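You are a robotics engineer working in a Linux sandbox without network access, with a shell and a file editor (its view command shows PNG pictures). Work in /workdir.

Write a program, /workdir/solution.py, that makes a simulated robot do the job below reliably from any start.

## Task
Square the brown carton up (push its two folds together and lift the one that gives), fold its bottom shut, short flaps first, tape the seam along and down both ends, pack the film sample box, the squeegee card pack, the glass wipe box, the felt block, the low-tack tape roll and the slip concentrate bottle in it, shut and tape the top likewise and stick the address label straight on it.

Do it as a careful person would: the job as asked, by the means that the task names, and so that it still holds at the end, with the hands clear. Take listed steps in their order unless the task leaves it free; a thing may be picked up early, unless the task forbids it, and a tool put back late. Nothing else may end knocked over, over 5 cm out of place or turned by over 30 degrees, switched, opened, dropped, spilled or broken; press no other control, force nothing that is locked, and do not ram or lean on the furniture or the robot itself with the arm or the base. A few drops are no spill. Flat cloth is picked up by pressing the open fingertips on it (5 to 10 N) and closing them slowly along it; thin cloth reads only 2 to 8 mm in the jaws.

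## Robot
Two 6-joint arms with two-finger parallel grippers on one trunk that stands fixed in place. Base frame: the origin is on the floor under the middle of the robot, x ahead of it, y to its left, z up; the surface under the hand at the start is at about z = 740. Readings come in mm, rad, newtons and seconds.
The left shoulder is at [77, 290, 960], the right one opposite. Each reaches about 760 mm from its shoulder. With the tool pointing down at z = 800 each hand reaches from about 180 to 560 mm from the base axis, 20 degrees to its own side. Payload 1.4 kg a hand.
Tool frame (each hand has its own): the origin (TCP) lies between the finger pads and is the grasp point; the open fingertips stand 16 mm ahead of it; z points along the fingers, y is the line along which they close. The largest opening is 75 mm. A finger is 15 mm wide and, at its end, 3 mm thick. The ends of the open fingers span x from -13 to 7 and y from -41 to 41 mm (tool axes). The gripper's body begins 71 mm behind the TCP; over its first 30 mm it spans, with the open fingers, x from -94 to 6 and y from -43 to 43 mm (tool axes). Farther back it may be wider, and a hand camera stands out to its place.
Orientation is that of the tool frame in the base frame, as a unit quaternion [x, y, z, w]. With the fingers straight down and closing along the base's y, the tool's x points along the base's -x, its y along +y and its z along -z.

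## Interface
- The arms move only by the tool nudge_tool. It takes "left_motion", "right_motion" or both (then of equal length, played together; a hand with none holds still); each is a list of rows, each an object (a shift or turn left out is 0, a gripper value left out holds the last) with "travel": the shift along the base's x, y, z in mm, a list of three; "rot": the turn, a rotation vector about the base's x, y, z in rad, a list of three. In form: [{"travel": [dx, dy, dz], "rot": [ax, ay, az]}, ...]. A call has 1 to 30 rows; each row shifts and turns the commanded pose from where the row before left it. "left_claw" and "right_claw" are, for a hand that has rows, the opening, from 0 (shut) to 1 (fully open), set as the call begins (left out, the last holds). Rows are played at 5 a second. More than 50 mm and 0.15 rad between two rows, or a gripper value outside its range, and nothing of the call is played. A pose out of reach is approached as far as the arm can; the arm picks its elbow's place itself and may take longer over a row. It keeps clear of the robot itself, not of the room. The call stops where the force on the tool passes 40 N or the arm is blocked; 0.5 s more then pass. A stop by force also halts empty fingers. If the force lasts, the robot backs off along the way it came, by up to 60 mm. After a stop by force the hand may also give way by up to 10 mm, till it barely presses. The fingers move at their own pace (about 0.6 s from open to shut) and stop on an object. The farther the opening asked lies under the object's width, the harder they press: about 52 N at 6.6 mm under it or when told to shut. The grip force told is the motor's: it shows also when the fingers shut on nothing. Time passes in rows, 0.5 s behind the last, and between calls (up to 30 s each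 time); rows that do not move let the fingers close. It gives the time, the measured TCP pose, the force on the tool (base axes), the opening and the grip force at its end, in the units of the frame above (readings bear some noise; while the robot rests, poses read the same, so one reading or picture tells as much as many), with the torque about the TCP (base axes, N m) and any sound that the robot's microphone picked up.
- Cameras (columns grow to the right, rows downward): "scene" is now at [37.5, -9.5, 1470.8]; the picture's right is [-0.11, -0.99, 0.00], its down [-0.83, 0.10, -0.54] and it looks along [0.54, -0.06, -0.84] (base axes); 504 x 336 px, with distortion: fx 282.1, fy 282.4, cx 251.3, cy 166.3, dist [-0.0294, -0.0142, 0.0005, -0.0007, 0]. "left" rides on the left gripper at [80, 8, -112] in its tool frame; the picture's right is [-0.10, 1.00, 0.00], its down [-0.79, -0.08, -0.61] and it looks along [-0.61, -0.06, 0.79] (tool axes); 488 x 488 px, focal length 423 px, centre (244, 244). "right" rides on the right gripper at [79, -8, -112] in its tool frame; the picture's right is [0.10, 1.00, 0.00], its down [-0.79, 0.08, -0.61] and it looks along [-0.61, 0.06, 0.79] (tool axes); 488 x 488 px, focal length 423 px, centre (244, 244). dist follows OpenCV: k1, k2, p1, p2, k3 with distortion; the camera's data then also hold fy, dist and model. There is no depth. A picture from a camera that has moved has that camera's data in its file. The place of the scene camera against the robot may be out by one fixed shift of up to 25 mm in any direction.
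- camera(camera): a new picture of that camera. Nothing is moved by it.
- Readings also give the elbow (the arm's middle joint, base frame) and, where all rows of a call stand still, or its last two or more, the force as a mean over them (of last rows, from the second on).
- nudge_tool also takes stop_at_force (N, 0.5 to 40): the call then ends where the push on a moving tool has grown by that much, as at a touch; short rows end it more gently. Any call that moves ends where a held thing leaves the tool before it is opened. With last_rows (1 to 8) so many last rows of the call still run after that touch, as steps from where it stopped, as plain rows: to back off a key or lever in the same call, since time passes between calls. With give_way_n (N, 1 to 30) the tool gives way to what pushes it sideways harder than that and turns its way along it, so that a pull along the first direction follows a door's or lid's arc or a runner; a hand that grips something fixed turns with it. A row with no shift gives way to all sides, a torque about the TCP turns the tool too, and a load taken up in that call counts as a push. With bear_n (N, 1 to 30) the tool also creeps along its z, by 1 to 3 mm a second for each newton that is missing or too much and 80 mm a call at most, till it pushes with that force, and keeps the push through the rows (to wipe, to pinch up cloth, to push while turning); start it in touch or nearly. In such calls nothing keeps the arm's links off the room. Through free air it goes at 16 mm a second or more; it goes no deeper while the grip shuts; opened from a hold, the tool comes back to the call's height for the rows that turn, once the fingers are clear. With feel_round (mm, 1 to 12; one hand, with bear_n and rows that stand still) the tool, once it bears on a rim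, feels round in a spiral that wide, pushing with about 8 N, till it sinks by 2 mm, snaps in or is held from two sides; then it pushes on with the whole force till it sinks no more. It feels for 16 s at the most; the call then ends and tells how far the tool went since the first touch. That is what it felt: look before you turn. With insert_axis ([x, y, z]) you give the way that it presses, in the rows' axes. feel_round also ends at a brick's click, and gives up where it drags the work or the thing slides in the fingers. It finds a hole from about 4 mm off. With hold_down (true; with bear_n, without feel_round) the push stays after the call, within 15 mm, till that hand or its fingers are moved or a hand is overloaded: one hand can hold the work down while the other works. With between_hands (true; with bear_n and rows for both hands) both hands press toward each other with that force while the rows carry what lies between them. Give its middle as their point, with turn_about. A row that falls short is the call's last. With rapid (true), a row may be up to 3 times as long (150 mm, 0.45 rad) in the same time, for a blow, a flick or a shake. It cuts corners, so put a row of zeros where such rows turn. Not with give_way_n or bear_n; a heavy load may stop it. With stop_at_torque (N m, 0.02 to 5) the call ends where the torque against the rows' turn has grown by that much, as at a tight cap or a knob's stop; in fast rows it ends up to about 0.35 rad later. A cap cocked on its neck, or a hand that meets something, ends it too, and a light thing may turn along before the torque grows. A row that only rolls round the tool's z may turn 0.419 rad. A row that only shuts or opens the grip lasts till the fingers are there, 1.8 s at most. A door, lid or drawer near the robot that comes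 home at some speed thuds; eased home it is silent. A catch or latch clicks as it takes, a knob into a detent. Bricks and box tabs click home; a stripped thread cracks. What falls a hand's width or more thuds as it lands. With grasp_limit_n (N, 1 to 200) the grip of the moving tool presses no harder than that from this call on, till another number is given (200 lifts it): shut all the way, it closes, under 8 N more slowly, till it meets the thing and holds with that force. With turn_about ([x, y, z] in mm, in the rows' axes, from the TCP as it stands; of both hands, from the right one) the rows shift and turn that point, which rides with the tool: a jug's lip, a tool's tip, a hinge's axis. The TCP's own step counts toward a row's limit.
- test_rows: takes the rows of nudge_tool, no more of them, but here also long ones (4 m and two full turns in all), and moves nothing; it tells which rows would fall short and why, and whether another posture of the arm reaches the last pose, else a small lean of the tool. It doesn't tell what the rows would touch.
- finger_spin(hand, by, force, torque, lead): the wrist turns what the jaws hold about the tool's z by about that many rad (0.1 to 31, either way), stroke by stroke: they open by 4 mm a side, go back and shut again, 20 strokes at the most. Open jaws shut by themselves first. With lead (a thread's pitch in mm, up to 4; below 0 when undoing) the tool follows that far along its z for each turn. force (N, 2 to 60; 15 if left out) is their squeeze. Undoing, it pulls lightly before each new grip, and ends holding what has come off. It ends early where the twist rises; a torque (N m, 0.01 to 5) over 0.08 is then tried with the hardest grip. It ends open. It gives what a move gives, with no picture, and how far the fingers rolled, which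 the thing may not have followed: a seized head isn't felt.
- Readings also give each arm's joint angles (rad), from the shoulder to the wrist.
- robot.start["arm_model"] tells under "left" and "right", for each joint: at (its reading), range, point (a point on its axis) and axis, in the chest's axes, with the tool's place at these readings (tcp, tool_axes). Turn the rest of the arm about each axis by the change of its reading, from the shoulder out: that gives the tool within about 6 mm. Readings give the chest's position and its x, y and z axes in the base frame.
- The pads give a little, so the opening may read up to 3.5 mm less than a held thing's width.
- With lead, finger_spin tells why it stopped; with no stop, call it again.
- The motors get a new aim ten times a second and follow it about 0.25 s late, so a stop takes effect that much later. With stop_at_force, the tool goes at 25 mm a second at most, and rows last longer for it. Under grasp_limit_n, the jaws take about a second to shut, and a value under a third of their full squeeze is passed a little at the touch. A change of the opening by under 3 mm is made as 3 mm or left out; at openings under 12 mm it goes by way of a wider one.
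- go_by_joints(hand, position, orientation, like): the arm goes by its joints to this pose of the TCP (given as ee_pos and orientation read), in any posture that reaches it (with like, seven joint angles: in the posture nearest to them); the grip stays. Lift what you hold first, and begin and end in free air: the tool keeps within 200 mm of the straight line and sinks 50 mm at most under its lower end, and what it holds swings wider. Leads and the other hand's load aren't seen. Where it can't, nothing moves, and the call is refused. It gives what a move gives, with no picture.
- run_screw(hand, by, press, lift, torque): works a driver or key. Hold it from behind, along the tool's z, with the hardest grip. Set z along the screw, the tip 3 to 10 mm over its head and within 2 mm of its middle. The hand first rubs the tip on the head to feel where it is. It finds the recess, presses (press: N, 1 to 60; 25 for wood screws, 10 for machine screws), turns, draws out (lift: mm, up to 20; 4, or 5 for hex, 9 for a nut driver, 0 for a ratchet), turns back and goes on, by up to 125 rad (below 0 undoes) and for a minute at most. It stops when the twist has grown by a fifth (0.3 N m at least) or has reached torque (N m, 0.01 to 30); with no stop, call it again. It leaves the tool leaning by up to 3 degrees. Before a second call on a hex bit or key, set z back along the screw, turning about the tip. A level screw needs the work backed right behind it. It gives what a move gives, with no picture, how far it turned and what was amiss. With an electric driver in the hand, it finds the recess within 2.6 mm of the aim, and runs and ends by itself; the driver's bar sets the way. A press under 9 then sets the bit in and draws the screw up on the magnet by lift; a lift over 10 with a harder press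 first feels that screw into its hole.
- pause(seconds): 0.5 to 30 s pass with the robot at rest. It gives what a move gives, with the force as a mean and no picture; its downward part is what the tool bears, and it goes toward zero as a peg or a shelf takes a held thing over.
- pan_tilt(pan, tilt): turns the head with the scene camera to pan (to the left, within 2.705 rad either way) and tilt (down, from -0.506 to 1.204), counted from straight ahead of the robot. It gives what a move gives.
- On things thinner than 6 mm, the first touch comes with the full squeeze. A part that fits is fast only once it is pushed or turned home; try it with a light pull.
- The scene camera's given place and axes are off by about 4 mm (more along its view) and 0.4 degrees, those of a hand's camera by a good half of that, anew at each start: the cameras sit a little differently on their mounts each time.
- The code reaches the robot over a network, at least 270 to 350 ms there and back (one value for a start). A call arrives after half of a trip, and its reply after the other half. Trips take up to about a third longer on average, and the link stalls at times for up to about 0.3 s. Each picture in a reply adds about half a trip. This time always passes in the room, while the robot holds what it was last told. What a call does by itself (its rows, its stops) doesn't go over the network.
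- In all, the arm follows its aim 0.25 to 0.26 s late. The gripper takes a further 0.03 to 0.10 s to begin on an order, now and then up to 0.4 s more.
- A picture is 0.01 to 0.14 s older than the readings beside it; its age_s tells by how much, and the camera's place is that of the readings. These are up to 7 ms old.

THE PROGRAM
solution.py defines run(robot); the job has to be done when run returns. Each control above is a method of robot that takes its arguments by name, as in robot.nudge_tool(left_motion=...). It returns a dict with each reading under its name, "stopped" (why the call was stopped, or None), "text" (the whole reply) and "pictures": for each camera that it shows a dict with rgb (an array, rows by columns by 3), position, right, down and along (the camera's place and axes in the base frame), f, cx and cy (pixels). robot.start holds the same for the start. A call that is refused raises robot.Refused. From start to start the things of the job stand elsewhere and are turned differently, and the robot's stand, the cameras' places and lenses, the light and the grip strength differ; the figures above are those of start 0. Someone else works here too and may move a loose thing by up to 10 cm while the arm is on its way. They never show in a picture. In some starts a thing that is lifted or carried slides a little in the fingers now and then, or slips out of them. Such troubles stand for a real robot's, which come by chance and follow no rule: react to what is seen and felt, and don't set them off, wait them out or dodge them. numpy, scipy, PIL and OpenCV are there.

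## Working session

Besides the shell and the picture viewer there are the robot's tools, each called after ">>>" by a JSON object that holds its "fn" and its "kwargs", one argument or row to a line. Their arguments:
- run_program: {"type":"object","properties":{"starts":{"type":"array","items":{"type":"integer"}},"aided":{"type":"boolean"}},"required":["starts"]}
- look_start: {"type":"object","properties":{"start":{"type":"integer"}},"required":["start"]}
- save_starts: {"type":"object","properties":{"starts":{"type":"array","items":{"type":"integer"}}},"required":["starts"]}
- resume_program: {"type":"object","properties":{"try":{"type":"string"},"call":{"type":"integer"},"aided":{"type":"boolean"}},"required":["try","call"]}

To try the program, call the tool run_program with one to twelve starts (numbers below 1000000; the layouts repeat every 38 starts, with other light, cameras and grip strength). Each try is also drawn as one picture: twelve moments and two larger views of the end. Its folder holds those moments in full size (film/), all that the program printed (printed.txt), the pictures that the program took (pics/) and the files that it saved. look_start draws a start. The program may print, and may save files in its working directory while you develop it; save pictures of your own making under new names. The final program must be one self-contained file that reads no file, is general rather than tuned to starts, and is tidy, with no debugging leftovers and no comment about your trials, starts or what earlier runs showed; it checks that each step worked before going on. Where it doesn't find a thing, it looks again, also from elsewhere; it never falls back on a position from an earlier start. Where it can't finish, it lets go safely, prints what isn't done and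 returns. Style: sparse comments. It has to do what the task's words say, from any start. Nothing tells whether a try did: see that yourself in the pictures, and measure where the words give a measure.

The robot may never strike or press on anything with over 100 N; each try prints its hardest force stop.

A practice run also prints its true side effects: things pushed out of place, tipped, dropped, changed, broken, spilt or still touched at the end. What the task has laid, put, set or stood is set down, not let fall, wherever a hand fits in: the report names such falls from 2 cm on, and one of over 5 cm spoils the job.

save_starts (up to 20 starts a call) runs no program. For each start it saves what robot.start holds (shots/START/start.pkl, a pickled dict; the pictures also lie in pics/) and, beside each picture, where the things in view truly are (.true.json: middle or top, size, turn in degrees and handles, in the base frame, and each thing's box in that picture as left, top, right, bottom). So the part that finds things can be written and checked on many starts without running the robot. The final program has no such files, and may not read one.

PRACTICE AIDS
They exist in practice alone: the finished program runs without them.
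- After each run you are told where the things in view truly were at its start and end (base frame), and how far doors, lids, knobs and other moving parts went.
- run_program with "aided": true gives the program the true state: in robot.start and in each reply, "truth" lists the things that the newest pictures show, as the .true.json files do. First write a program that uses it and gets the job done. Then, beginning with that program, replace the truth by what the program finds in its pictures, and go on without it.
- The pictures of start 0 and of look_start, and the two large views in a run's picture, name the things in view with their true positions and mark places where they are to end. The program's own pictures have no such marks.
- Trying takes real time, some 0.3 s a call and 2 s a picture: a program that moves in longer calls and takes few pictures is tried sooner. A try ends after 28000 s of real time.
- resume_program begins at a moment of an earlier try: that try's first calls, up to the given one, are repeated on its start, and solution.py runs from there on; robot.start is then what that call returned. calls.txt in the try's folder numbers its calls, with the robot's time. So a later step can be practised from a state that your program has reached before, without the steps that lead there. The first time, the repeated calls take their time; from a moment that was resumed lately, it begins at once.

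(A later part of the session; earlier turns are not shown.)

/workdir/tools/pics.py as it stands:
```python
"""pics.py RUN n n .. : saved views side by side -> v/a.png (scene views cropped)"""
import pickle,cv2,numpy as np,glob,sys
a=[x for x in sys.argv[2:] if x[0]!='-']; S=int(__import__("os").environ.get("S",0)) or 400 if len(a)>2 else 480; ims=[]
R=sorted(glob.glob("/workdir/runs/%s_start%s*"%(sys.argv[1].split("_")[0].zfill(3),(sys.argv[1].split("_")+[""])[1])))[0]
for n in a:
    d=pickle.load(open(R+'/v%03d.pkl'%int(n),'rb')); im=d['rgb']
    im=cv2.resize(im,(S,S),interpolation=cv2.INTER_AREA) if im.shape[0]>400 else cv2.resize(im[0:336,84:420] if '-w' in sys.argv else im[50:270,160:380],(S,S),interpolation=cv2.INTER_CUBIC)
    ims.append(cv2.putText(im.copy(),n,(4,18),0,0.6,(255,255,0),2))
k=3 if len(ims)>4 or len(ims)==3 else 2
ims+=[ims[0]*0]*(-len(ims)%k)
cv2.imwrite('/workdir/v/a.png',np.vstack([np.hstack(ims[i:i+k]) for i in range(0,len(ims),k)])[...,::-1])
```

```bash
cd /workdir && cat src/fold.py
```

```text
# ---------------------------------------------------------------- folding

RIDGES = np.array([(-44, 12, -46), (-44, -12, -46), (4, 17, -46), (4, -17, -46)], float)


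def pointed(point, R, contact=TIP):
    return pose(np.asarray(point, float) - R @ contact, R)


def leaning(heading, lean, roll=0.0):
    """Tool axes with the fingers leant from straight down towards a heading; the camera is on top at no roll."""
    d = vec(math.cos(heading), math.sin(heading), 0)
    return facing(d * math.sin(lean) - EZ * math.cos(lean), d * math.cos(lean) + EZ * math.sin(lean)) @ rot(EZ, roll)


def sole_path(C, heading, roll, angles):
    """Poses that bear down on a flap's free edge with a flank of the shut fingers; heading 0 is tips inward."""
    toes = math.copysign(1, math.cos(heading))
    R = leaning(heading - math.pi / 2, rad(55), roll)
    ridges = RIDGES @ R.T
    rise = np.arctan2(ridges[:, 2], toes * ridges[:, 1])
    ridge = unit(RIDGES[np.argmin(rise)])
    reach = abs(math.cos(rise.min())) / max(abs((R @ ridge)[1]), 0.5)
    for angle in angles:
        slope = rad(np.interp(angle, (0, 15, 35), (16, 10, 0)))
        want = -toes * slope + rad(np.interp(angle, (65, 95), (0, 13 * (toes > 0))))
        contact = TIP + ridge * 26 * reach + vec(5 * np.sign(ridge[0]), 3 * np.sign(ridge[1]), -2)
        T = pointed(rot(EX, rad(angle)) @ (0, BOARD, FLAP), rot(EX, toes * (want - rise.min())) @ R, contact)
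        yield C @ T, contact, C[:3, :3] @ (0, -math.tan(slope), -1)


class Folding:
    def choose(self, options, what, least=0.0):
        """The best of (score, ...) options; one that was tried before yields to others that are nearly as good."""
        def name(option):
            return (what, *[a for a in option[1:] if isinstance(a, (int, str))])
        options = list(options)
        best = max((o for o in options if o[0] >= least), key=lambda o: o[0] - 4 * self.tried[name(o)], default=None)
        if best is None:
            print('   best', max([o[0] for o in options], default=None)) #DEV
            raise Trouble('found no way to ' + what)
        self.tried[name(best)] += 1
        print('   choose', what, [round(float(a), 1) if isinstance(a, float) else a for a in best if isinstance(a, (int, float, str))]) #DEV
        return best[1:]

    def aside(self, h):
        return pose((210, SIGN[h] * 470, 1010), facing((0.25, 0, -1), -EX))

    def alone(self, h, T, **how):
        """Bring one hand to T with the other out of its way."""
        b, o = self.bot, OTHER[h]
        near = b.gaps(h, b.posture(h, T), skip=[*b.solids, 'table'])[0] < 90
        b.travel(**{h: T}, **({o: self.aside(o)} if near else {}), **how)

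    def together(self, **how):
        try:
            self.bot.travel(**how)
        except Trouble:
            self.bot.travel(left=self.aside('left'))
            self.bot.travel(**how)

    def pinches(self, end, spot):
        """Ways to pinch the upper flap at one end of the lying carton and to stand it on or near a spot."""
        b, box = self.bot, self.box
        wall = max(LONG, key=lambda w: box.crease(w, end)[2, 3])

        def pinch(tilt, slant, along, side):
            return box.crease(wall, end, -tilt) @ pose((along, BOARD / 2, 55), facing((math.sin(slant), 0, -math.cos(slant)), side * EX))

        def way(start, goal):
            inward = -(goal @ inv(box.pose) @ box.crease(wall, end))[:3, 1]
            A, B = shifted(start, 45 * EZ), shifted(goal, 30 * EZ + 25 * inward)
            return [shifted(blend(A, B, t), 45 * math.sin(math.pi * t) * EZ) for t in np.linspace(0, 1, 9)] + [shifted(goal, 12 * EZ + 18 * inward)]
        offsets = np.array([(0, 0, 0), (0, 0, -0.14), (-20, 0, 0), (15, -15, -0.14), (-45, -10, 0), (-70, -40, -0.1)])
        goals = [(0.25 * norm(d * (1, 1, 150)), standing(*(spot + d + (0, 0, half)), end)) for d in offsets for half in (0, math.pi)]
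        goals = [(cost, goal.pose) for cost, goal in goals if norm(rotvec(goal.pose @ inv(box.pose))) < 2.1 and self.standing_room(goal, 75) > -20]
        for h, tilt, slant, along, side in itertools.product(SIDES, (15, 25), range(-60, 61, 15), (-40, 0, 40), (1, -1)):
            grip, held = pinch(rad(tilt), rad(slant), along, side), inv(box.pose) @ pinch(0, rad(slant), along, side)
            ends = [(cost, goal) for cost, goal in goals if solve_arm(h, goal @ held)[1] > 0]
            if not ends or solve_arm(h, grip)[1] < 0:
                continue
            room = min(b.merit(h, [grip], skip=['carton', 'arm']), b.merit(h, [grip @ pose((0, 0, -55))], opening=60, skip=['arm']))
            for cost, goal in ends if room > 0 else []:
                path = [T @ held for T in way(grip @ inv(held), goal)]
                score = min(room, b.merit(h, path + [goal @ held @ pose((0, 0, -40))], skip=['carton', 'arm']))
                yield score - 0.1 * (tilt - 15) - 0.03 * abs(along) - cost, h, tilt, slant, along, grip, held, path, goal

    def stand_up(self, end, spot):
        b, box = self.bot, self.box
        h, tilt, _, _, grip, held, path, goal = self.choose(self.pinches(end, spot), 'stand the carton up', -20)
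        arm = b.arm[h]
        astride = shifted(grip, -0.9 * tilt * EZ)
        self.alone(h, astride @ pose((0, 0, -55)), claw={h: 60})
        if self.stirred():
            return
        b.settle(h)
        b.move(**{h: astride}, speed=60)
        b.move(**{h: grip}, claw={h: 0}, least=3, rest=2)
        self.note('pinched w%.1f' % b.width(h)) #DEV
        if not 0.5 < b.width(h) < 8:
            b.move(claw={h: 60}, rest=2)
            b.move(**{h: astride @ pose((0, 0, -55))})
            raise Trouble('the flap is not in the fingers')
        arm.grasp(1.0, inv(held)[:3, 3], arm.holds, 60)
        b.move(**{h: path[:-1]}, speed=110, spin=0.45, rest=2)
        self.note('path') #DEV
        b.move(**{h: [path[-1], shifted(goal, -4 * EZ) @ held]}, speed=35)
        self.note('down') #DEV
        arm.release()
        b.move(claw={h: 30}, rest=2)
        self.note('open') #DEV
        b.move(**{h: [goal @ held @ pose((0, 0, -40)), shifted(goal @ held @ pose((0, 0, -50)), 15 * EZ)]}, speed=70)
        self.resurvey([box.moved(goal), box.moved(box.pose)])

    def soles(self, wall, end, hands, shifts):
        """Ways to fold a flap inward, each with its score."""
        b, box = self.bot, self.box
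        angles = np.linspace(deg(box.flaps[wall, end]), 86, 10)
        rest = {'carton': box.solids(but=[(wall, end)] + [(w, end) for w in RIM if box.flaps[w, end] > rad(30 if wall in LONG else 70)])}
        for h, shift, heading, roll in itertools.product(hands, shifts, (0, 20, -20, 180, 160, 200), range(-90, 91, 30)):
            C = shifted(box.crease(wall, end), shift * self.seam(end)[:3, 0])
            steps = list(sole_path(C, rad(heading), rad(roll), angles))
            sweep = [shifted(steps[0][0], 30 * EZ)] + [T for T, _, _ in steps[::3]]
            score = b.merit(h, sweep, skip=['arm'], opening=0, instead=rest)
            yield score - 10 * abs(math.sin(rad(heading))) - 0.04 * (abs(roll) + abs(shift)), h, shift, heading, roll, sweep, steps

    def pins(self, wall, end, beside):
        """Ways to hold a flap down with the left fingertips while the one on the wall beside is folded."""
        b, box = self.bot, self.box
        C, leftward = box.crease(wall, end), self.seam(end)[:3, 0]
        away = np.sign(C[:3, 0] @ (leftward if wall in LONG else C[:3, 3] - box.crease(beside, end)[:3, 3]))
        rest = {'carton': box.solids(but=[(wall, end)])}
        angles = np.linspace(min(box.flaps[wall, end], rad(85)), math.pi / 2, 3)
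        for out, veer, lean, roll in itertools.product((65, 85) if wall in LONG else (20, 32), (0, 20, -20), (15, 30, 45, 55), (180, 135, 225, 90, -90)):
            R = leaning(heading_of(-leftward) + rad(veer), rad(lean), rad(roll))
            poses = [pointed(apply(box.crease(wall, end, a), (away * out, BOARD, 50)), R) for a in angles]
            poses = [shifted(poses[0], z * EZ) for z in (60, 15)] + poses
            yield b.merit('left', poses[::2], skip=['arm', 'fingers'], opening=0, instead=rest) - 0.03 * lean, out, veer, lean, roll, poses

    def pairs(self, soles, pins, besides=()):
        """Ways to fold a flap with the right hand while the left one, also clear of some poses besides, pins another."""
        b = self.bot
        soles, pins = (sorted(options, key=lambda o: -o[0])[:n] for options, n in ((soles, 20), (pins, 50)))
        down, up = (b.arm['left'].balls(np.array([b.posture('left', o[-1][k]) for o in pins]), 0) for k in (-1, 0))
        for score, _, *way, sweep, steps in soles:
            right = [b.arm['right'].balls(b.posture('right', T), 0) for T in [*sweep, *besides]]
            room = np.min([ball_gaps(down, r) for r in right] + [ball_gaps(up, right[-1 if besides else 0])], 0) - 8
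            for (own, *how, poses), gap in zip(pins, room):
                yield min(score, own, gap) + 0.1 * min(own, gap, 25), *way, *how, sweep, steps, poses

    def pin(self, poses, force):
        b = self.bot
        b.move(left=poses[1], speed=80)
        b.settle('left', within=2)
        b.move(left=poses[2:], press={'left': -force * EZ}, speed=35)
        self.note('pinned') #DEV

    def unpin(self, poses):
        self.bot.move(left=poses[1::-1], press={'left': np.zeros(3)}, speed=80)

    def bear(self, h, steps, force):
        """Bring a flap down under the hand's flank; gives the poses passed, which are all unless it jammed or was missed."""
        b = self.bot
        b.settle(h, within=2.5)
        b.move(**{h: steps[0][0]}, speed=50)
        for begin, end in ((1, 3), (3, 5), (5, 7), (7, 10)):
            b.arm[h].contact = steps[end - 2][1]
            stop = b.move(**{h: [T for T, _, _ in steps[begin:end]]}, press={h: force * steps[end - 1][2]}, speed=35)
            self.note('press') #DEV
            if stop or not -28 < b.error(h)[2] < 22:
                return [T for T, _, _ in steps[:end - 1]]
        return [T for T, _, _ in steps]

    def ease(self, h, passed, above):
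        back = passed[-2:2:-1] + [shifted(passed[min(2, len(passed) - 1)], 15 * EZ), above]
        self.bot.move(**{h: back}, press={h: np.zeros(3)}, speed=90)
        self.bot.arm[h].contact = TIP

    def fold_short(self, wall, end, dwell):
        b = self.bot
        h, *_, sweep, steps = self.choose(self.soles(wall, end, SIDES, [0]), 'fold a short %s flap' % end, -8)
        self.alone(h, sweep[0], claw={h: 0})
        if not self.stirred():
            passed = self.bear(h, steps, 5.5)
            if len(passed) == len(steps):
                b.pause(dwell)
                self.box.flaps[wall, end] = rad(50)
            self.ease(h, passed, sweep[0])

    def long_ways(self, wall, end, pins, besides=()):
        return self.pairs(self.soles(wall, end, ['right'], (-15, -45, -70)), pins, besides)

    def fold_long(self, end, near, first, second):
        """Fold both long flaps with the right hand, while the left pins the near short flap and then the first long one."""
        b, box = self.bot, self.box
        what = 'fold the long %s flaps' % end
        *_, sweep, steps, pin = self.choose(self.long_ways(first, end, self.pins(near, end, first)), what, -8)
        self.together(left=pin[0], right=sweep[0], claw={'left': 0, 'right': 0})
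        if self.stirred():
            return
        self.pin(pin, 3.5)
        passed = self.bear('right', steps, 8.0)
        self.unpin(pin)
        if len(passed) == len(steps):
            box.flaps.update({(first, end): rad(90), (near, end): rad(90)})
            self.survey()
            pin = self.choose(self.long_ways(second, end, self.pins(first, end, second), sweep), what, -8)[-1]
            b.travel(left=pin[0])
            self.pin(pin, 6.5)
            self.ease('right', passed, sweep[0])
            self.survey()
            *_, sweep, steps, _ = self.choose(self.long_ways(second, end, [(25, pin[-1:])]), what, -8)
            b.travel(right=sweep[0])
            passed = self.bear('right', steps, 8.0)
            if len(passed) == len(steps):
                b.pause(15)
                box.flaps[second, end] = rad(52)
            self.unpin([pin[0], shifted(pin[1], 10 * EZ)])
            box.flaps[first, end] = rad(52)
        self.ease('right', passed, sweep[0])

    def straddles(self, wall, end, depth):
        b, box = self.bot, self.box
        C, rest = box.crease(wall, end), {'carton': [box.flap(w, end) for w in LONG]}
        for h, side, lean in itertools.product(SIDES, (1, -1), range(-45, 46, 5)):
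            R = facing((math.sin(rad(lean)), 0, -math.cos(rad(lean))), side * EX)
            poses = [C @ pointed((0.5 * depth * math.tan(rad(lean)), -15, z), R) for z in (65, 20, 0, -depth)]
            score = b.merit(h, poses, skip=['carton', 'arm'], opening=60)
            if score > -10:
                yield min(score, b.merit(h, poses, skip=['arm'], opening=60, instead=rest) + 8) - 0.1 * abs(lean), h, lean, poses

    def break_crease(self, wall, end, depth, gap, dwell):
        """With a finger each side of the wall, bend the flap well past level so that it stays down."""
        b, box = self.bot, self.box
        h, _, (above, touch, level, deep) = self.choose(self.straddles(wall, end, depth), 'set the %s %s flap' % (wall, end), -8)
        self.alone(h, above, claw={h: 60})
        if self.stirred():
            return
        b.settle(h, within=2)
        b.move(**{h: [touch, level]}, press={h: -7 * EZ}, speed=50)
        self.note('level') #DEV
        if b.error(h)[2] < 15:
            b.move(**{h: deep}, press={h: -6 * EZ}, speed=40)
            self.note('deep') #DEV
            b.move(**{h: shifted(deep, 8 * box.crease(wall, end)[:3, 1])}, claw={h: gap}, press={h: -4 * EZ}, least=2, rest=2)
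            self.note('squeezed') #DEV
            b.pause(dwell)
            b.move(**{h: deep}, claw={h: 60}, least=2, rest=1)
            box.flaps[wall, end] = rad(87)
        b.move(**{h: [level, above]}, press={h: np.zeros(3)}, speed=90)
```

```bash
cd /workdir && W=170 tools/lg 70_38 "CK make room" NEVER | grep -v -E 'stock|poster' | head -60; python3 tools/pics.py 70_38 33 34 42 45 51 54
```

```text
CK make room 470s call +226
survey v84 478s 0.96 1.00 48 at 449,-193,746 y-89 sh2
 lift 492s box 443,-190,760 yaw-91 z1.00,-0.01,-0.00 sh13 | l e1,2,0 F0,21,0 r e-4,-2,3 F-1,-23,2 
 arc 493s box 443,-187,771 yaw-91 z1.00,-0.01,0.00 sh22 | l e3,1,1 F0,11,0 r e-4,-2,-3 F-1,-12,2 
 arc 496s box 443,-176,790 yaw-91 z1.00,-0.01,-0.00 sh39 | l e4,0,2 F0,6,1 r e-4,-8,-2 F-1,-7,2 
 arc 498s box 444,-145,814 yaw-91 z1.00,-0.01,-0.00 sh70 | l e5,0,2 F0,4,1 r e-3,-10,8 F-1,-5,5 
 arc 500s box 444,-119,820 yaw-91 z1.00,-0.01,-0.00 sh90 Lt2 | l e5,0,2 F0,3,2 r e-2,-9,13 F-1,-4,5 
survey v85 505s 0.95 1.00 84 at 450,-185,784 y-90 sh33
survey v85 505s 0.51 0.96 -1 at 448,-195,746 y-90 sh2 | err [ -2 -12 -39] r[0 0 0] sh-32
survey v85 505s 0.95 1.00 84 at 450,-185,784 y-90 sh33
survey v85 505s 0.95 0.99 84 at 450,-185,784 y-90 sh33
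 !! margin right -0.1 [-0.51, 1.13, 0.93, 1.63, 0.68, -0.79]
survey v86 510s 0.94 1.00 83 at 450,-185,785 y-90 sh33
 !! margin right -0.1 [-0.51, 1.13, 0.93, 1.63, 0.68, -0.79]
 fork 518s box 444,-160,814 yaw-90 z1.00,-0.00,0.01 sh49 | l e2,4,3 F0,6,3 r e-1,-12,-1 F-2,-10,5 
 >> [521.2] stopped in row 8 (right hand): the held thing left the tool; the commanded pose is now the measured one
 fork 523s box 445,-99,818 yaw-90 z1.00,-0.00,0.00 sh104 Lt2 | l e2,4,2 F0,6,3 r e0,11,-1 F1,0,7 
 alone 527s box 444,-95,815 yaw-90 z1.00,-0.00,0.00 sh107 | r e-1,10,-1 F1,2,7 
 most 532s box 440,-67,796 yaw-89 z1.00,0.01,-0.00 sh135 | r e-6,-8,8 F-2,-4,10 
survey v87 538s 0.91 0.99 92 at 446,-143,818 y-88 sh86
survey v87 538s 0.85 0.98 89 at 446,-144,818 y-88 sh85
survey v87 538s 0.91 0.99 92 at 446,-143,818 y-88 sh86
CK square the carton up 538s call +257
 choose stand the carton up [15.9, 'left', 25, 30, -40]
survey v88 547s 0.91 0.99 74 at 446,-143,818 y-89 sh86
 pinched w27.7 552s box 443,-140,824 yaw-88 z1.00,0.03,-0.05 sh86 | l e-1,-1,-4 F-1,0,-1 r e0,2,-3 F1,-1,-3 
stand it bottom up: the flap is not in the fingers
CK trouble 556s call +264
survey v90 566s 0.92 0.99 106 at 447,-143,818 y-89 sh85
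 choose stand the carton up [15.6, 'left', 15, 30, -40]
survey v91 576s 0.90 0.99 87 at 447,-143,818 y-89 sh85 | err [3 0 0] r[ 0 0 -1] sh-0
 pinched w25.4 583s box 440,-139,820 yaw-89 z1.00,0.02,-0.03 sh86 | l e0,-3,0 F0,0,-1 r e1,0,-3 F0,-1,-3 
stand it bottom up: the flap is not in the fingers
CK trouble 586s call +279
survey v93 596s 0.95 0.99 97 at 444,-143,818 y-89 sh85
 choose stand the carton up [12.1, 'left', 25, 30, 0]
survey v94 607s 0.93 0.99 66 at 444,-143,818 y-89 sh85
 pinched w25.2 615s box 440,-139,823 yaw-89 z1.00,0.02,-0.05 sh86 | l e0,-2,-5 F0,0,-1 r e0,1,-4 F1,-1,-4 
stand it bottom up: the flap is not in the fingers
CK trouble 619s call +295
survey v96 629s 0.95 0.99 96 at 442,-143,818 y-89 sh84 | err [3 0 0] r[ 0 0 -1] sh-0
 choose stand the carton up [15.9, 'left', 25, 30, -40]
survey v97 639s 0.94 0.99 74 at 442,-143,818 y-89 sh84
 pinched w25.4 645s box 438,-139,821 yaw-89 z1.00,0.02,-0.04 sh85 Bb-4 | l e0,0,-4 F-1,0,0 r e0,0,-3 F0,-1,-3 
stand it bottom up: the flap is not in the fingers
CK trouble 649s call +309
)
 ~~~~~~~~~~~~~^^^^^^^^^^^
 File "solution.py", line 1053, in stand_up
 raise Trouble('the flap is not in the fingers')
<run_path>.Trouble: the flap is not in the fingers

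During handling of the above exception, another exception occurred:

Traceback (most recent call last):
 File "solution.py", line 3120, in run
 left=j.work(getattr(robot,'until',None) if j.fake else UNTIL)
 File "solution.py", line 2877, in work
 self.troubled(name, why, attempt) #DEV
 ~~~~~~~~~~~~~^^^^^^^^^^^^^^^^^^^^
```

View /workdir/v/a.png

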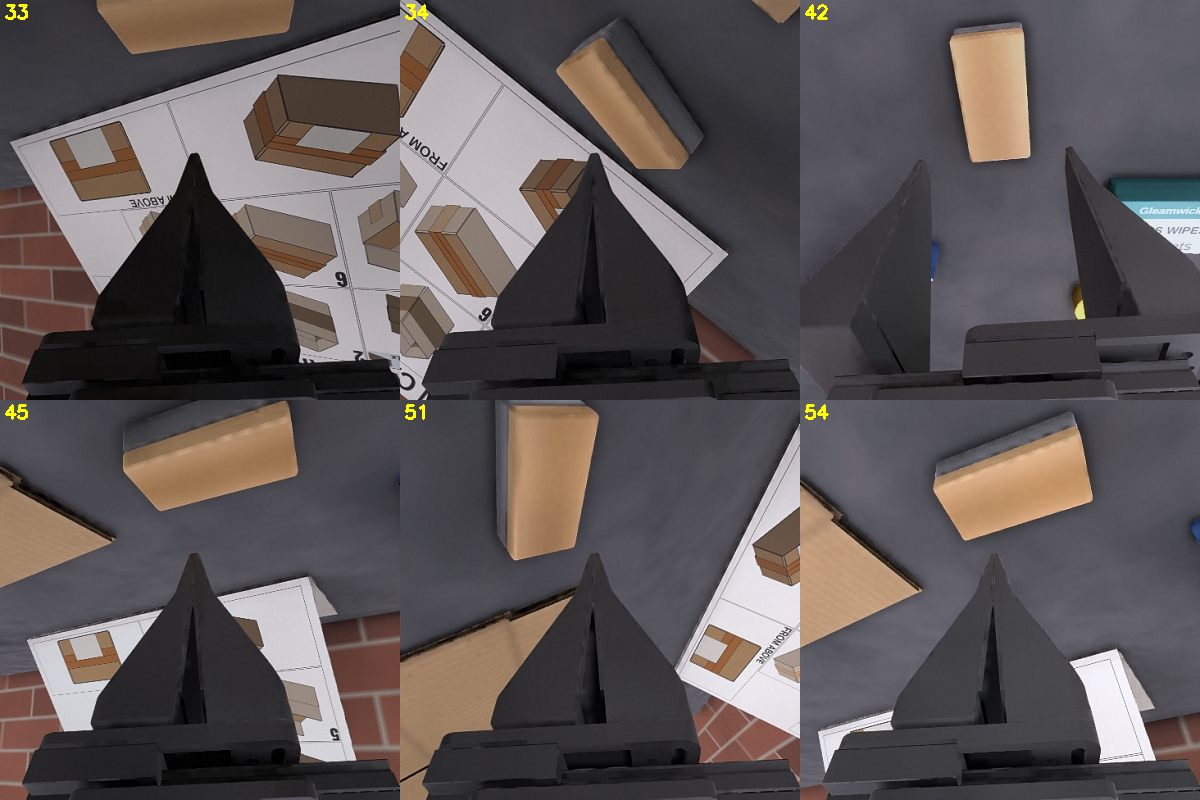

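```bash
cd /workdir && cat src/pack.py src/plan.py
```

```text
# ---------------------------------------------------------------- packing

class Good:
    """A thing to pack. Its pose is the middle of its underside, x along its long side."""

    def __init__(self, name, size, hue, printed, slot, grip):
        self.name, self.size, self.hue, self.printed = name, vec(*size), hue, printed
        self.slot, self.grip = vec(*slot), grip
        self.is_round = size[0] == size[1]
        self.wide = min(size[1] + 22, 75)
        self.pose = None

    def grips(self):
        length, _, height = self.size
        low = itertools.product((0, -10, -20, 20, 32, 42, 48), [0] if length < 80 else [0, -0.25 * length], [max(7, height / 3)])
        return [self.grip, *low] + [(56, 0, 42)] * int(height > 60)

    def solid(self, P=None):
        half = self.size / 2
        return block(self.pose if P is None else P, (-half[0], -half[1], 0), (half[0], half[1], self.size[2]))

    def shape(self, P):
        radius, height = self.size[0] / 2, self.size[2]
        if not self.is_round:
            return [cuboid(*self.solid(P))]
        return [drum(P, radius, 0, height)] if height < 2 * radius else [drum(P, radius, 0, 50), drum(P, 10.5, 50, height)]


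def all_goods():
    """In packing order. The slot is on the carton's floor; the grip is lean, place along and height of the fingertips."""
    return [Good('glass wipe box', (70, 48, 28), (180, 16, 0.25), True, (70, 23, 0), (35, -8, 8)),
            Good('low-tack tape roll', (52, 52, 19), (50, 7, 0.35), False, (72, -31, 0), (35, -5, 7)),
            Good('squeegee card pack', (88, 54, 18), (22, 6, 0.4), True, (-18, 20, 0), (8, 30, 6)),
            Good('film sample box', (140, 36, 36), (219, 12, 0.33), True, (-30, -29, 0), (0, 34, 21)),
            Good('felt block', (70, 36, 24), (33, 5, 0.25), False, (-2, -28, 36), (0, 4, 8)),
            Good('slip concentrate bottle', (34, 34, 71), (95, 20, 0.25), True, (0, 19, 18), (0, 0, 24))]


def grip_on(lean, along, height):
    return pointed((along, 0, height), leaning(0, rad(lean), math.pi))


def hover(T):
    return shifted(T, 8 * EZ - 62 * T[:3, 2])


class Packing:
    def place_good(self, good, P):
        good.pose = P
        self.bot.solids[good.name] = [good.solid()]

    def find_good(self, good, h):
        """Look at a good from close by; True if it lies about where it was thought to."""
        before = place_of(good.pose)
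        x = self.confirm(h, lambda x: good.shape(level(*x)), lambda view: good_colours(view, good, good.pose[:3, 3]),
                         before, (8, 8, 1e-3 if good.is_round else 0.1))
        if x is not None:
            self.place_good(good, level(*x))
        return x is not None and norm((x - before) * (1, 1, 60)) < 15

    def waiting(self):
        return [good for good in self.goods if good.name not in self.done]

    def besides(self, *names):
        return [solid for name, group in self.bot.solids.items() if name not in names for solid in group]

    def best_grip(self, good, kinds=None, G=None):
        """How best to take a good that lies at G with the left hand: a score, its frame for that grip, and the grip."""
        G, best = good.pose if G is None else G, (-100, None, None)
        outward = heading_of(G[:3, 3] - foot('left')) - heading_of(G[:3, 0])
        turns = outward + np.radians([0, 25, -25, 50, -50, 80, -80]) if good.is_round else (0, math.pi)
        for turn, kind in itertools.product(turns, kinds or good.grips()):
            P = G @ pose(R=rot(EZ, turn))
            T, cost = P @ grip_on(*kind), 0.1 * abs(kind[0]) + 0.05 * abs(kind[1]) + abs(wrap(turn - outward))
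            if 14 - cost > best[0] and solve_arm('left', T)[1] > -0.03:
                score = self.bot.merit('left', [T, hover(T), shifted(T, 40 * EZ)], 14, skip=['arm', 'table', good.name], opening=good.wide)
                best = max(best, (score - cost, P, kind), key=rating)
        return best

    def take(self, good, P, kind):
        """Grasp and lift a good; False if it has been moved meanwhile or is not in the fingers."""
        b, grip = self.bot, grip_on(*kind)
        self.alone('left', hover(P @ grip), claw={'left': good.wide})
        b.settle('left', within=2)
        before = good.pose
        if not self.find_good(good, 'left'):
            return False
        T = good.pose @ inv(before) @ P @ grip
        b.move(left=shifted(T, (good.size[2] + 8 - kind[2]) * EZ), speed=80)
        b.settle('left', within=2, tries=2)
        stop = b.move(left=T, speed=50)
        if not stop and norm(b.error('left')) < 9:
            b.settle('left', within=2.5, tries=1)
            b.move(claw={'left': 0}, rest=4, grasp_limit_n=25)
        self.note('gripped w%.1f' % b.width('left')) #DEV
        if abs(b.width('left') - good.size[1] + 1.5) > 5:
            b.move(claw={'left': good.wide}, rest=2, grasp_limit_n=200)
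            b.move(left=[shifted(T, (good.size[2] + 8 - kind[2]) * EZ), hover(T)], speed=90)
            return False
        del b.solids[good.name]
        b.arm['left'].grasp(0.6, np.zeros(3), beads([good.solid(inv(grip))], 18), good.wide)
        b.move(left=shifted(T, 40 * EZ), speed=90)
        return True

    def let_go(self, good, P):
        self.bot.arm['left'].release()
        self.bot.move(claw={'left': good.size[1] + 8}, rest=2, grasp_limit_n=200)
        self.place_good(good, P)

    def access(self, good):
        """Balls that fill the room which the hand needs at a good."""
        with self.supposing(self.box, [other.name for other in self.goods]):
            _, P, kind = self.best_grip(good)
        hand = hand_balls('left', good.wide)
        return np.zeros((0, 4)) if P is None else np.c_[apply(P @ grip_on(*kind), hand[:, :3]), hand[:, 3]]

    def free_spots(self, good):
        """Places on the table for a good, out of the carton's way and if possible out of the way to the other goods."""
        others = self.besides(good.name)
        needed = np.concatenate([self.zone] + [self.access(other) for other in self.waiting() if other is not good])
        for reach, bearing, turn in itertools.product(range(270, 640, 30), range(-27, 75, 6), (0, 30, -30)):
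            P = pose(foot('left') + reach * rot(EZ, rad(bearing)) @ EX, rot(EZ, rad(bearing + turn)))
            solid = good.solid(P)
            points = beads([solid], 18)[:, :3]
            room = min(distances(points, others).min() - 28, self.on_table(points), 20)
            if room > 0 and self.off_work([solid]) > 6:
                hindrance = np.clip(8 - (distances(needed[:, :3], [solid]) - needed[:, 3]).min(), 0, 25)
                yield room - 0.6 * hindrance - 0.05 * abs(turn), P

    def lane(self, good, aside):
        """Places on the table along which a good can slide to where the left hand can take it, or else just aside."""
        start, origin = good.pose[:3, 3], np.array((20, 12))
        grid = start + 20.0 * np.stack(np.meshgrid(np.arange(-20, 12), np.arange(-12, 32), [0], indexing='ij'), -1)[:, :, 0]
        body = grid[:, :, None] + beads([good.solid()], 20)[:, :3] - start
        room = distances(body, self.besides(good.name)).min(-1) - 10
        fixed = distances(body, self.besides(*[other.name for other in self.goods])).min(-1) - 10
        reach = [np.linalg.norm(grid - foot(h), axis=-1) for h in SIDES]
        edge = np.minimum(body[..., :2] - self.bounds[0], self.bounds[1] - body[..., :2]).min((-1, -2))
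        toll = 1 + np.clip(25 - room, 0, 40) ** 2 / 60 + 30 * (np.minimum(*reach) > 725)
        toll[(fixed < min(5, fixed[tuple(origin)] - 1)) | (edge < min(15, edge[tuple(origin)] - 1))] = 1e4
        cost, steps = np.full(toll.shape, 1e4), np.hypot(*np.mgrid[-1:2, -1:2])
        cost[tuple(origin)] = 0
        for _ in range(70):
            cost = np.minimum(cost, ndimage.grey_erosion(cost, structure=-steps, mode='nearest') + toll)
        ends = (reach[0] < 680) & (grid[..., 1] > self.pack_spot[1] + 110) if aside else reach[0] < 620
        for cell in sorted(np.argwhere(ends & (cost < 1e4) & (cost > 4) & (room > 12)), key=lambda cell: cost[tuple(cell)])[:200]:
            G = shifted(good.pose, grid[tuple(cell)] - start)
            if self.off_work([good.solid(G)]) > 12 if aside else all(self.best_grip(good, G=shifted(G, k * EX))[0] > 3 for k in (15, 0)):
                cost, cells = np.pad(cost, 1, constant_values=1e5), []
                while (cell != origin).any():
                    cells.insert(0, grid[tuple(cell)])
                    cell = cell + np.unravel_index(np.argmin(cost[cell[0]:cell[0] + 3, cell[1]:cell[1] + 3] + steps), (3, 3)) - 1
                return cells
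        return []

    def drags(self, good, aside=False):
        """Ways to draw a good along its lane with a fingertip on its top; they lose a point for each place left out."""
        b, lane = self.bot, self.lane(good, aside) if good.size[2] < good.size[0] else []
        for h, lean, roll, veer in itertools.product(SIDES, (35, 48, 60, 15), (180, 120, -120), (0, 20, -20)) if lane else []:
            onward = unit(lane[min(2, len(lane) - 1)] - good.pose[:3, 3])
            top = (good.size[2] + 3) * EZ - onward * (19 if good.is_round else 0.2 * good.size[1])
            T, *path = (pointed(spot + top, leaning(heading_of(spot - foot(h)) + rad(veer), rad(lean), rad(roll))) for spot in [good.pose[:3, 3], *lane])
            if b.merit(h, [T, shifted(T, 35 * EZ)], skip=['arm', good.name], opening=0) > 2:
                path = list(itertools.takewhile(lambda U: b.merit(h, [U], skip=['arm', good.name], opening=0) > 0, path))
                if path:
                    yield len(path) - len(lane) - 3 * (h == 'right') - 0.01 * (abs(lean - 35) + abs(veer)), h, lean, roll, T, path

    def drag(self, good, aside=False):
        b = self.bot
        h, _, _, T, path = self.choose(self.drags(good, aside), 'reach the ' + good.name, -40)
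        self.alone(h, shifted(T, 35 * EZ), claw={h: 0})
        before = good.pose[:3, 3]
        if not self.find_good(good, h):
            return
        off = good.pose[:3, 3] - before
        b.move(**{h: shifted(T, off + 12 * EZ)}, speed=60)
        b.settle(h)
        b.move(**{h: shifted(T, off)}, speed=30)
        b.move(press={h: -4.5 * EZ}, least=3)
        for k in range(0, len(path), 3):
            stop = b.move(**{h: [shifted(U, off * 0.7 ** (k + i)) for i, U in enumerate(path[k:k + 3])]}, speed=50)
            self.note('dragged') #DEV
            if stop or b.error(h)[2] < -12 or norm(b.error(h)) > 25:
                break
        self.place_good(good, shifted(good.pose, (b.at(h)[:3, 3] - T[:3, 3] - off) * (1, 1, 0)))
        b.move(press={h: np.zeros(3)}, least=2)
        b.move(**{h: shifted(b.aim(h), 35 * EZ)}, speed=80)
        self.find_good(good, h)

    def obstacle(self, good):
        """Another good that can be taken and without which this one could be."""
        for other in self.waiting():
            with self.supposing(self.box, [other.name]):
                if self.best_grip(good)[0] > 0 and self.best_grip(other)[0] > -6:
                    return other
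        return None

    def shift_good(self, good, ready):
        """One step towards having a good on a free spot; ready is how much it counts that it lies well for packing."""
        b = self.bot
        score, P, kind = self.best_grip(good)
        if score < -6:
            other = self.obstacle(good)
            return self.shift_good(other, 15) if other else self.drag(good)
        grip = grip_on(*kind)

        def rated(bound, Q):
            room = b.merit('left', [Q @ grip, hover(Q @ grip)], skip=['arm', 'table', good.name], opening=good.wide)
            return -100 if room < 2 else bound + 0.5 * min(room - 15, 0) - ready * (self.best_grip(good, [good.grip], Q)[0] < 2)
        spots = [(room - ready * (solve_arm('left', Q @ grip_on(*good.grip))[1] < 0.05) + 5e-4 * good.grip[0] * norm(Q[:3, 3] - foot('left')), Q)
                 for room, Q in self.free_spots(good) if solve_arm('left', Q @ grip)[1] > 0.05]
        Q, = self.choose([lazy_best(spots, rated)], 'put the %s down' % good.name, -50)
        if self.take(good, P, kind):
            b.travel(left=shifted(Q @ grip, 40 * EZ))
            b.move(left=shifted(Q @ grip, 12 * EZ), speed=80)
            b.settle('left', within=2, tries=1)
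            b.move(left=Q @ grip, speed=30)
            self.let_go(good, Q)
            b.move(left=hover(Q @ grip), speed=100)

    def floor(self):
        """Frame on the carton's floor, x along it and away from the left shoulder."""
        B = self.box.pose
        x = B[:3, 0] * np.sign(B[:3, 0] @ (B[:3, 3] - foot('left')))
        return pose(apply(B, (0, 0, -RIM['left'])), np.column_stack([x, np.cross(EZ, x), EZ]))

    def way_in(self, good, K):
        """Tool poses from above the flaps down to the good's slot, each with the most room."""
        b = self.bot
        lean, along, height = good.grip
        spot = good.slot + (along, 0, height)
        cant = rot(EX, math.asin(np.sign(spot[1]) * max(0, abs(spot[1]) + good.size[1] / 2 - 42) / 80))
        path = [K @ pointed(spot + 3 * EZ, cant @ leaning(0, rad(lean), math.pi))]
        while apply(path[0], b.arm['left'].holds[:, :3])[:, 2].min() < TABLE + 205:
            def options():
                for dx, dy, tilt in itertools.product((0, -4, 4, -9, 9), (0, -0.25 * spot[1] * (len(path) > 2)), (0, -3, 3, 7)):
                    if len(path) > 1 or not tilt:
                        T = K @ pointed(spot + (dx, dy, 22), cant @ leaning(0, rad(lean + tilt), math.pi))
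                        score = b.merit('left', [T], 18, skip=['arm', *[g.name for g in self.goods]], opening=good.size[1] + 8)
                        yield score - 0.05 * (abs(dx) + abs(tilt)), vec(dx, dy, 22), tilt, T
            score, step, tilt, T = max(options(), key=rating)
            spot, lean = spot + step, lean + tilt
            path.insert(0, T)
        return path

    def pack(self, good):
        b = self.bot
        for _ in range(10):
            self.bring(self.pack_spot, 40)
            self.zone = beads(self.box.solids(), 30)
            score, P, kind = self.best_grip(good, [good.grip])
            if score < -3:
                self.shift_good(good, 100)
            elif self.take(good, P, kind):
                break
        else:
            raise Trouble('could not take the ' + good.name)
        self.survey()
        K = self.floor()
        path = self.way_in(good, K)
        b.travel(left=path[0])
        self.shot('carried', 'left') #DEV
        if self.stirred():
            raise Trouble('the carton has been moved')
        b.move(left=path[1:3], speed=60)
        b.settle('left', within=2)
        b.move(left=path[3:-2], speed=45)
        b.settle('left', within=2.5, tries=1)
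        b.move(left=path[-2:], speed=30)
        self.note('in') #DEV
        self.let_go(good, K @ pose(good.slot))
        b.move(left=path[-2::-1], speed=80)
        self.survey()


# ---------------------------------------------------------------- laying out the work

def standing(x, y, yaw, end):
    """The square carton on the table with one end up; with the top up its bottom is shut."""
    box = Carton(level(x, y, yaw) @ pose(R=rot(EY, math.pi * (end == 'bottom'))), math.pi / 2)
    box.flaps.update({(wall, 'bottom'): math.pi / 2 * (end == 'top') for wall in RIM})
    return box.settled()


def lazy_best(rough, exact):
    """The best of (bound, item) options by a costly score that never exceeds the bound."""
    best = (-1e3, None)
    for bound, item in sorted(rough, key=lambda o: -o[0])[:60]:
        if bound > best[0]:
            best = max(best, (exact(bound, item), item), key=rating)
    return best


class Planning:
    @contextlib.contextmanager
    def supposing(self, box, without=(), gun=False):
        """Plan as if the carton stood elsewhere and the named things were gone, or the gun in the hand."""
        b, arm = self.bot, self.bot.arm['right']
        kept = self.box, b.solids, arm.holds
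        self.box, arm.holds = box, gun_balls(WORK_GRIP) if gun else arm.holds
        b.solids = {**{name: group for name, group in b.solids.items() if name not in without}, 'carton': box.solids()}
        try:
            yield
        finally:
            self.box, b.solids, arm.holds = kept

    def on_table(self, points):
        return min((points[:, :2] - np.maximum(self.bounds[0], (200, -900))).min(), (self.bounds[1] - points[:, :2]).min()) - 10

    def standing_room(self, box, overhang):
        points = beads(box.solids(), 50)[:, :3]
        fixed = [solid for name in ('poster', 'feeder') for solid in self.bot.solids.get(name, [])]
        return min(distances(points, fixed).min() - 25, self.on_table(points) + overhang, 25)

    def choose_spots(self):
        """Choose where the carton is to stand for folding and taping, and where for packing."""
        b, loose = self.bot, ['gun'] + [good.name for good in self.goods]

        def toll(spot):
            return 0.07 * norm((spot - (425, -85, rad(138))) * (1, 1, 250))

        def roughly(spot):
            with self.supposing(standing(*spot, 'top'), loose, gun=True):
                room = b.merit('right', self.tape_path(self.seam('top')), skip=['arm', 'carton'], opening=22)
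                return min(room, self.standing_room(self.box, 40), 18) - toll(spot), spot

        def thoroughly(bound, spot):
            with self.supposing(standing(*spot, 'top'), loose, gun=True):
                S = self.seam('top')
                room = min(max(way[0] for way in self.side_hold(S)) + 8, b.merit('left', [self.seam_hold(S, 80)], skip=['arm', 'carton']))
            with self.supposing(standing(*spot, 'top'), loose):
                for wall in SHORT if room > -10 else []:
                    room = min(room, max(way[0] for way in self.soles(wall, 'top', SIDES, [0])) + 14)
            return min(bound, room - toll(spot))
        spots = [vec(x, y, rad(a)) for x in range(405, 526, 20) for y in range(-145, 40, 20) for a in (126, 132, 138, 144, 151)]
        self.tape_spot, = self.choose([lazy_best(map(roughly, spots), thoroughly)], 'tape the carton here', -15)

        def packing():
            for bearing in np.radians(range(-44, -14, 3)):
                spot = vec(60 + 413 * math.cos(bearing), 300 + 413 * math.sin(bearing), bearing + math.pi)
                yield self.standing_room(standing(*spot, 'top'), 75) - 0.3 * abs(deg(bearing) + 39), spot
        self.pack_spot, = self.choose(packing(), 'pack the carton here', -15)
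        self.flat_goal = self.flat_spot(loose[1:])
        print('   spots', self.flat_goal * (1, 1, 57.3), self.tape_spot * (1, 1, 57.3), self.pack_spot * (1, 1, 57.3)) #DEV

    def work_zone(self):
        """Balls that fill the room which the carton and the hands have yet to sweep."""
        boxes, stations, balls = [standing(*self.pack_spot, 'top')], [self.tape_spot], []
        if self.box.shear < rad(70):
            here, F = place_of(self.box.pose), self.ground(lying(*self.flat_goal).pose)
            boxes += [lying(*(here + t * self.flat_change(self.flat_goal))) for t in np.linspace(0, 1, 5)] + [lying_on(F, a) for a in (90, 140)]
            stations.append(F[:3, 3])
            for h, T in (('left', prop(8, 25)), ('left', prop(8, 40)), ('left', shifted(prop(8, 40), (-35, 0, 12))), ('right', raiser(16, 2))):
                hand = hand_balls(h, 0)
                balls.append(np.c_[apply(F @ T, hand[:, :3]), hand[:, 3]])
        if 'top' not in self.done and self.upper_end() != 'top':
            boxes += [standing(*(self.tape_spot + t * (self.pack_spot - self.tape_spot)), 'top') for t in (0.3, 0.6)]
            balls.append([(*spot[:2], TABLE + 50, 160) for spot in np.linspace(stations[0], stations[-1], 4)])
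        return np.concatenate(balls + [beads(box.solids(), 30) for box in boxes])

    def off_work(self, solids):
        return (distances(self.zone[:, :3], solids) - self.zone[:, 3]).min() - 12

    def within_reach(self, good):
        """Whether the left hand could get at a good with the carton standing ready to be packed."""
        with self.supposing(standing(*self.pack_spot, 'top'), [other.name for other in self.goods]):
            return self.best_grip(good)[0] > -4 or any(way[0] > -1 for way in self.drags(good))

    def clear_table(self):
        """Move those goods aside that lie in the carton's way, or that the left hand could not get at later."""
        failed, fine = collections.Counter(), set()
        for _ in range(24):
            self.zone, amiss = self.work_zone(), []
            for good in self.waiting():
                if failed[good.name] < 3 and good.pose.tobytes() not in fine:
                    if self.off_work([good.solid()]) > 0 and self.within_reach(good):
                        fine.add(good.pose.tobytes())
                    else:
                        amiss.append((min(self.best_grip(good)[0], 0) + 0.02 * good.pose[1, 3] - 100 * failed[good.name], good))
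            if not amiss:
                return
            good = max(amiss, key=rating)[1]
            print('   clearing', good.name, good.pose[:2, 3]) #DEV
            try:
                if failed[good.name] == 1:
                    self.drag(good, aside=True)
                else:
                    self.shift_good(good, 15)
            except Trouble as why:
                print('   clearing failed:', why) #DEV
                self.hands_off()
                self.take_stock()
                failed[good.name] += 1
```

```bash
cd /workdir && W=160 tools/lg 70_45 "CK plan" NEVER | grep -v -E 'stock|poster' | head -90
```

```text
CK plan the work 97s call +53
 clearing squeegee card pack [466.4 109.1]
 choose put the squeegee card pack down [21.8]
 confirm v30 0.90 0.98 [465. 112. 749.]
 gripped w52.7 146s box 344,-190,746 yaw-90 z1.00,-0.00,0.00 sh2 | l e-2,2,-4 F0,0,-1 
 INHAND [151.8] squeegee [ 3. 1. 10.] -> [6. 0. 8.] w52.7
 clearing low-tack tape roll [570.5 61.3]
 choose put the low-tack tape roll down [30.0]
 confirm v31 0.88 0.70 [571. 67. 750.]
 gripped w50.2 173s box 344,-190,746 yaw-90 z1.00,-0.00,-0.00 sh2 | l e-2,1,-7 F0,0,-1 
 clearing film sample box [539.6 -69.4]
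 choose reach the film sample box [0.0, 'left', 35, 180]
 confirm v32 0.81 0.97 [538. -66. 758.]
 dragged 198s box 345,-190,746 yaw-90 z1.00,0.00,0.00 sh2 | l e-3,-8,0 F0,-1,4 
 dragged 201s box 345,-190,746 yaw-90 z1.00,0.00,0.00 sh2 | l e1,-6,0 F1,-1,3 r e0,-2,3 F0,0,2 
 dragged 202s box 344,-190,746 yaw-90 z1.00,-0.00,0.00 sh2 | l e0,-5,0 F1,-1,3 r e0,-2,3 F0,0,2 
 confirm v33 0.87 0.97 [499. 63. 758.]
 clearing film sample box [499.4 63.5]
 choose put the film sample box down [20.0]
 confirm v34 0.98 0.98 [501. 65. 758.]
 gripped w35.6 223s box 344,-190,746 yaw-90 z1.00,-0.00,0.00 sh2 | l e-1,1,-3 F0,0,-1 r e0,-2,3 F0,0,2 
 INHAND [229.0] film sam [-3. -1. 7.] -> [ 4. -2. 7.] w35.6
CK make room 236s call +116
 flat spot 13.580133487819904 [ 336.1 -196.9 -1.6] [ 370. -150. -1.7]
 choose slide the carton [14.0]
survey v35 264s 0.91 1.00 29 at 335,-196,746 y-90 sh2
 slid 272s box 363,-162,746 yaw-102 z0.98,-0.21,-0.00 sh2 | l e-7,-15,2 F-1,-3,6 r e-19,-16,0 F-3,-3,12 
survey v37 285s 0.94 1.00 54 at 361,-161,746 y-99 sh2
 lift 300s box 371,-154,759 yaw-100 z0.99,-0.17,0.00 sh12 | l e3,1,-2 F4,20,-2 r e-2,-2,1 F-4,-21,-1 
 arc 302s box 371,-150,772 yaw-99 z0.99,-0.16,-0.00 sh23 | l e3,0,-1 F2,10,0 r e-1,0,-1 F-2,-11,1 
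 arc 304s box 373,-139,792 yaw-100 z0.99,-0.17,-0.00 sh40 | l e4,0,0 F1,5,1 r e-2,-4,0 F-1,-7,2 
 arc 307s box 378,-110,814 yaw-99 z0.99,-0.16,-0.00 sh69 | l e4,-1,0 F0,3,2 r e-3,-9,7 F-1,-5,6 
 arc 310s box 383,-84,820 yaw-99 z0.99,-0.16,-0.00 sh90 Lt2 | l e4,-1,0 F0,3,2 r e-2,-7,12 F-1,-3,8 
survey v38 314s 0.95 0.99 91 at 364,-151,785 y-99 sh34
survey v38 314s 0.52 0.96 5 at 361,-163,746 y-99 sh2 | err [ -2 -13 -40] r[-1 0 0] sh-32
survey v38 314s 0.95 0.99 91 at 364,-151,785 y-99 sh34
survey v39 320s 0.95 0.99 91 at 364,-151,785 y-99 sh34
 fork 331s box 377,-124,813 yaw-99 z0.99,-0.16,0.01 sh51 | l e3,2,0 F0,6,3 r e0,-11,-2 F-3,-11,6 
 >> [332.8] stopped in row 7 (right hand): the force on the tool passed its limit at 40 N (the readings are from after the stop); the commanded pose is now the 
 fork 333s box 382,-102,816 yaw-99 z0.99,-0.15,0.00 sh75 | stopped in row 7 (right hand): the force on the tool passed its limit at 40 N (the readings are from 
 alone 337s box 385,-59,818 yaw-98 z0.99,-0.15,-0.00 sh91 | l e-1,0,-3 F0,0,0 r e0,-2,3 F-1,-3,12 
 >> [339.5] stopped in row 5 (right hand): the held thing left the tool; the commanded pose is now the measured one
 most 344s box 390,-26,796 yaw-97 z0.99,-0.12,-0.00 sh135 | l e-1,0,-3 F0,-1,-1 r e0,-4,6 F-2,-4,10 
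survey v40 350s 0.88 0.99 88 at 362,-121,818 y-96 sh85
survey v40 350s 0.57 0.94 28 at 362,-132,816 y-96 sh76 | err [ 1 -11 -2] r[ 0 0 -1] sh-9
survey v40 350s 0.88 0.99 88 at 362,-121,818 y-96 sh85
survey v40 350s 0.87 0.99 88 at 362,-121,818 y-96 sh85
CK square the carton up 350s call +158
 choose stand the carton up [9.9, 'left', 25, 45, 0]
survey v41 361s 0.89 0.98 77 at 364,-122,818 y-96 sh84
 pinched w2.5 369s box 363,-115,822 yaw-96 z0.99,-0.10,-0.08 sh80 Bb-17 | l e0,-6,2 F-4,5,5 r e-1,-5,-6 F1,-3,-6 
 path 377s box 412,-88,887 yaw-41 z0.06,0.10,-0.99 sh80 Bb-6 | l e-4,1,-8 F2,-2,-2 r e-1,-6,-6 F1,-3,-6 
 down 379s box 423,-76,867 yaw-41 sh77 | l e-4,-3,-1 F1,-2,-1 r e-1,-6,-6 F1,-3,-5 
 open 381s box 424,-76,866 yaw-41 sh77 Bb-3 | l e-5,-2,-7 F2,-2,-2 r e-1,-6,-6 F1,-3,-5 
survey v42 383s 0.91 0.97 91 at 416,-84,866 y-41 sh77
survey v42 383s 0.29 0.72 -28 at 426,-88,817 y-86 sh99 | err [ 12 -5 -49] r[ 41 -83 -35] sh22
CK stand it bottom up 383s call +172
 rebase left [-4.8 -0.2 -9.1]
survey v43 390s 0.89 0.97 93 at 416,-84,866 y-41 sh77 | err [ 8 -9 0] r[ 0 -1 2] sh-11
CK shut bottom 390s call +174
 best -13.338042689764169
fold and tape the bottom: found no way to fold a short bottom flap
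CK trouble 390s call +174
 rebase right [-0.1 -3.5 -6.7]
survey v45 398s 0.90 0.97 94 at 416,-84,866 y-41 sh77 | err [ 8 -9 0] r[ 0 -1 2] sh-11
survey v46 398s 0.90 0.97 94 at 416,-84,866 y-41 sh77 | err [ 7 -9 0] r[ 0 -1 2] sh-11
CK shut bottom 398s call +181
 best -13.30915153852586
fold and tape the bottom: found no way to fold a short bottom flap
CK trouble 398s call +181
survey v48 408s 0.90 0.97 93 at 416,-84,866 y-41 sh77 | err [ 7 -9 0] r[ 0 -1 2] sh-11
survey v49 408s 0.90 0.97 93 at 416,-84,866 y-41 sh77 | err [ 8 -9 0] r[ 0 -1 2] sh-11
CK shut bottom 408s call +188
 best -13.006641299846638
fold and tape the bottom: found no way to fold a short bottom flap
CK trouble 408s call +188
survey v51 417s 0.90 0.97 96 at 416,-84,866 y-41 sh77 | err [ 8 -9 0] r[ 0 -1 2] sh-11
survey v52 417s 0.89 0.97 93 at 416,-84,866 y-41 sh77 | err [ 7 -9 0] r[ 0 -1 2] sh-11
CK shut bottom 417s call +194
 best -13.433476703023143
fold and tape the bottom: found no way to fold a short bottom flap
CK trouble 417s call +194
^^^^^^^^^^^^^^^^^^^^^^^^^^^^^^
 File "solution.py", line 991, in choose
 raise Trouble('found no way to ' + what)
<run_path>.Trouble: found no way to fold a short bottom flap

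During handling of the above exception, another exception occurred:

Traceback (most recent call last):
```

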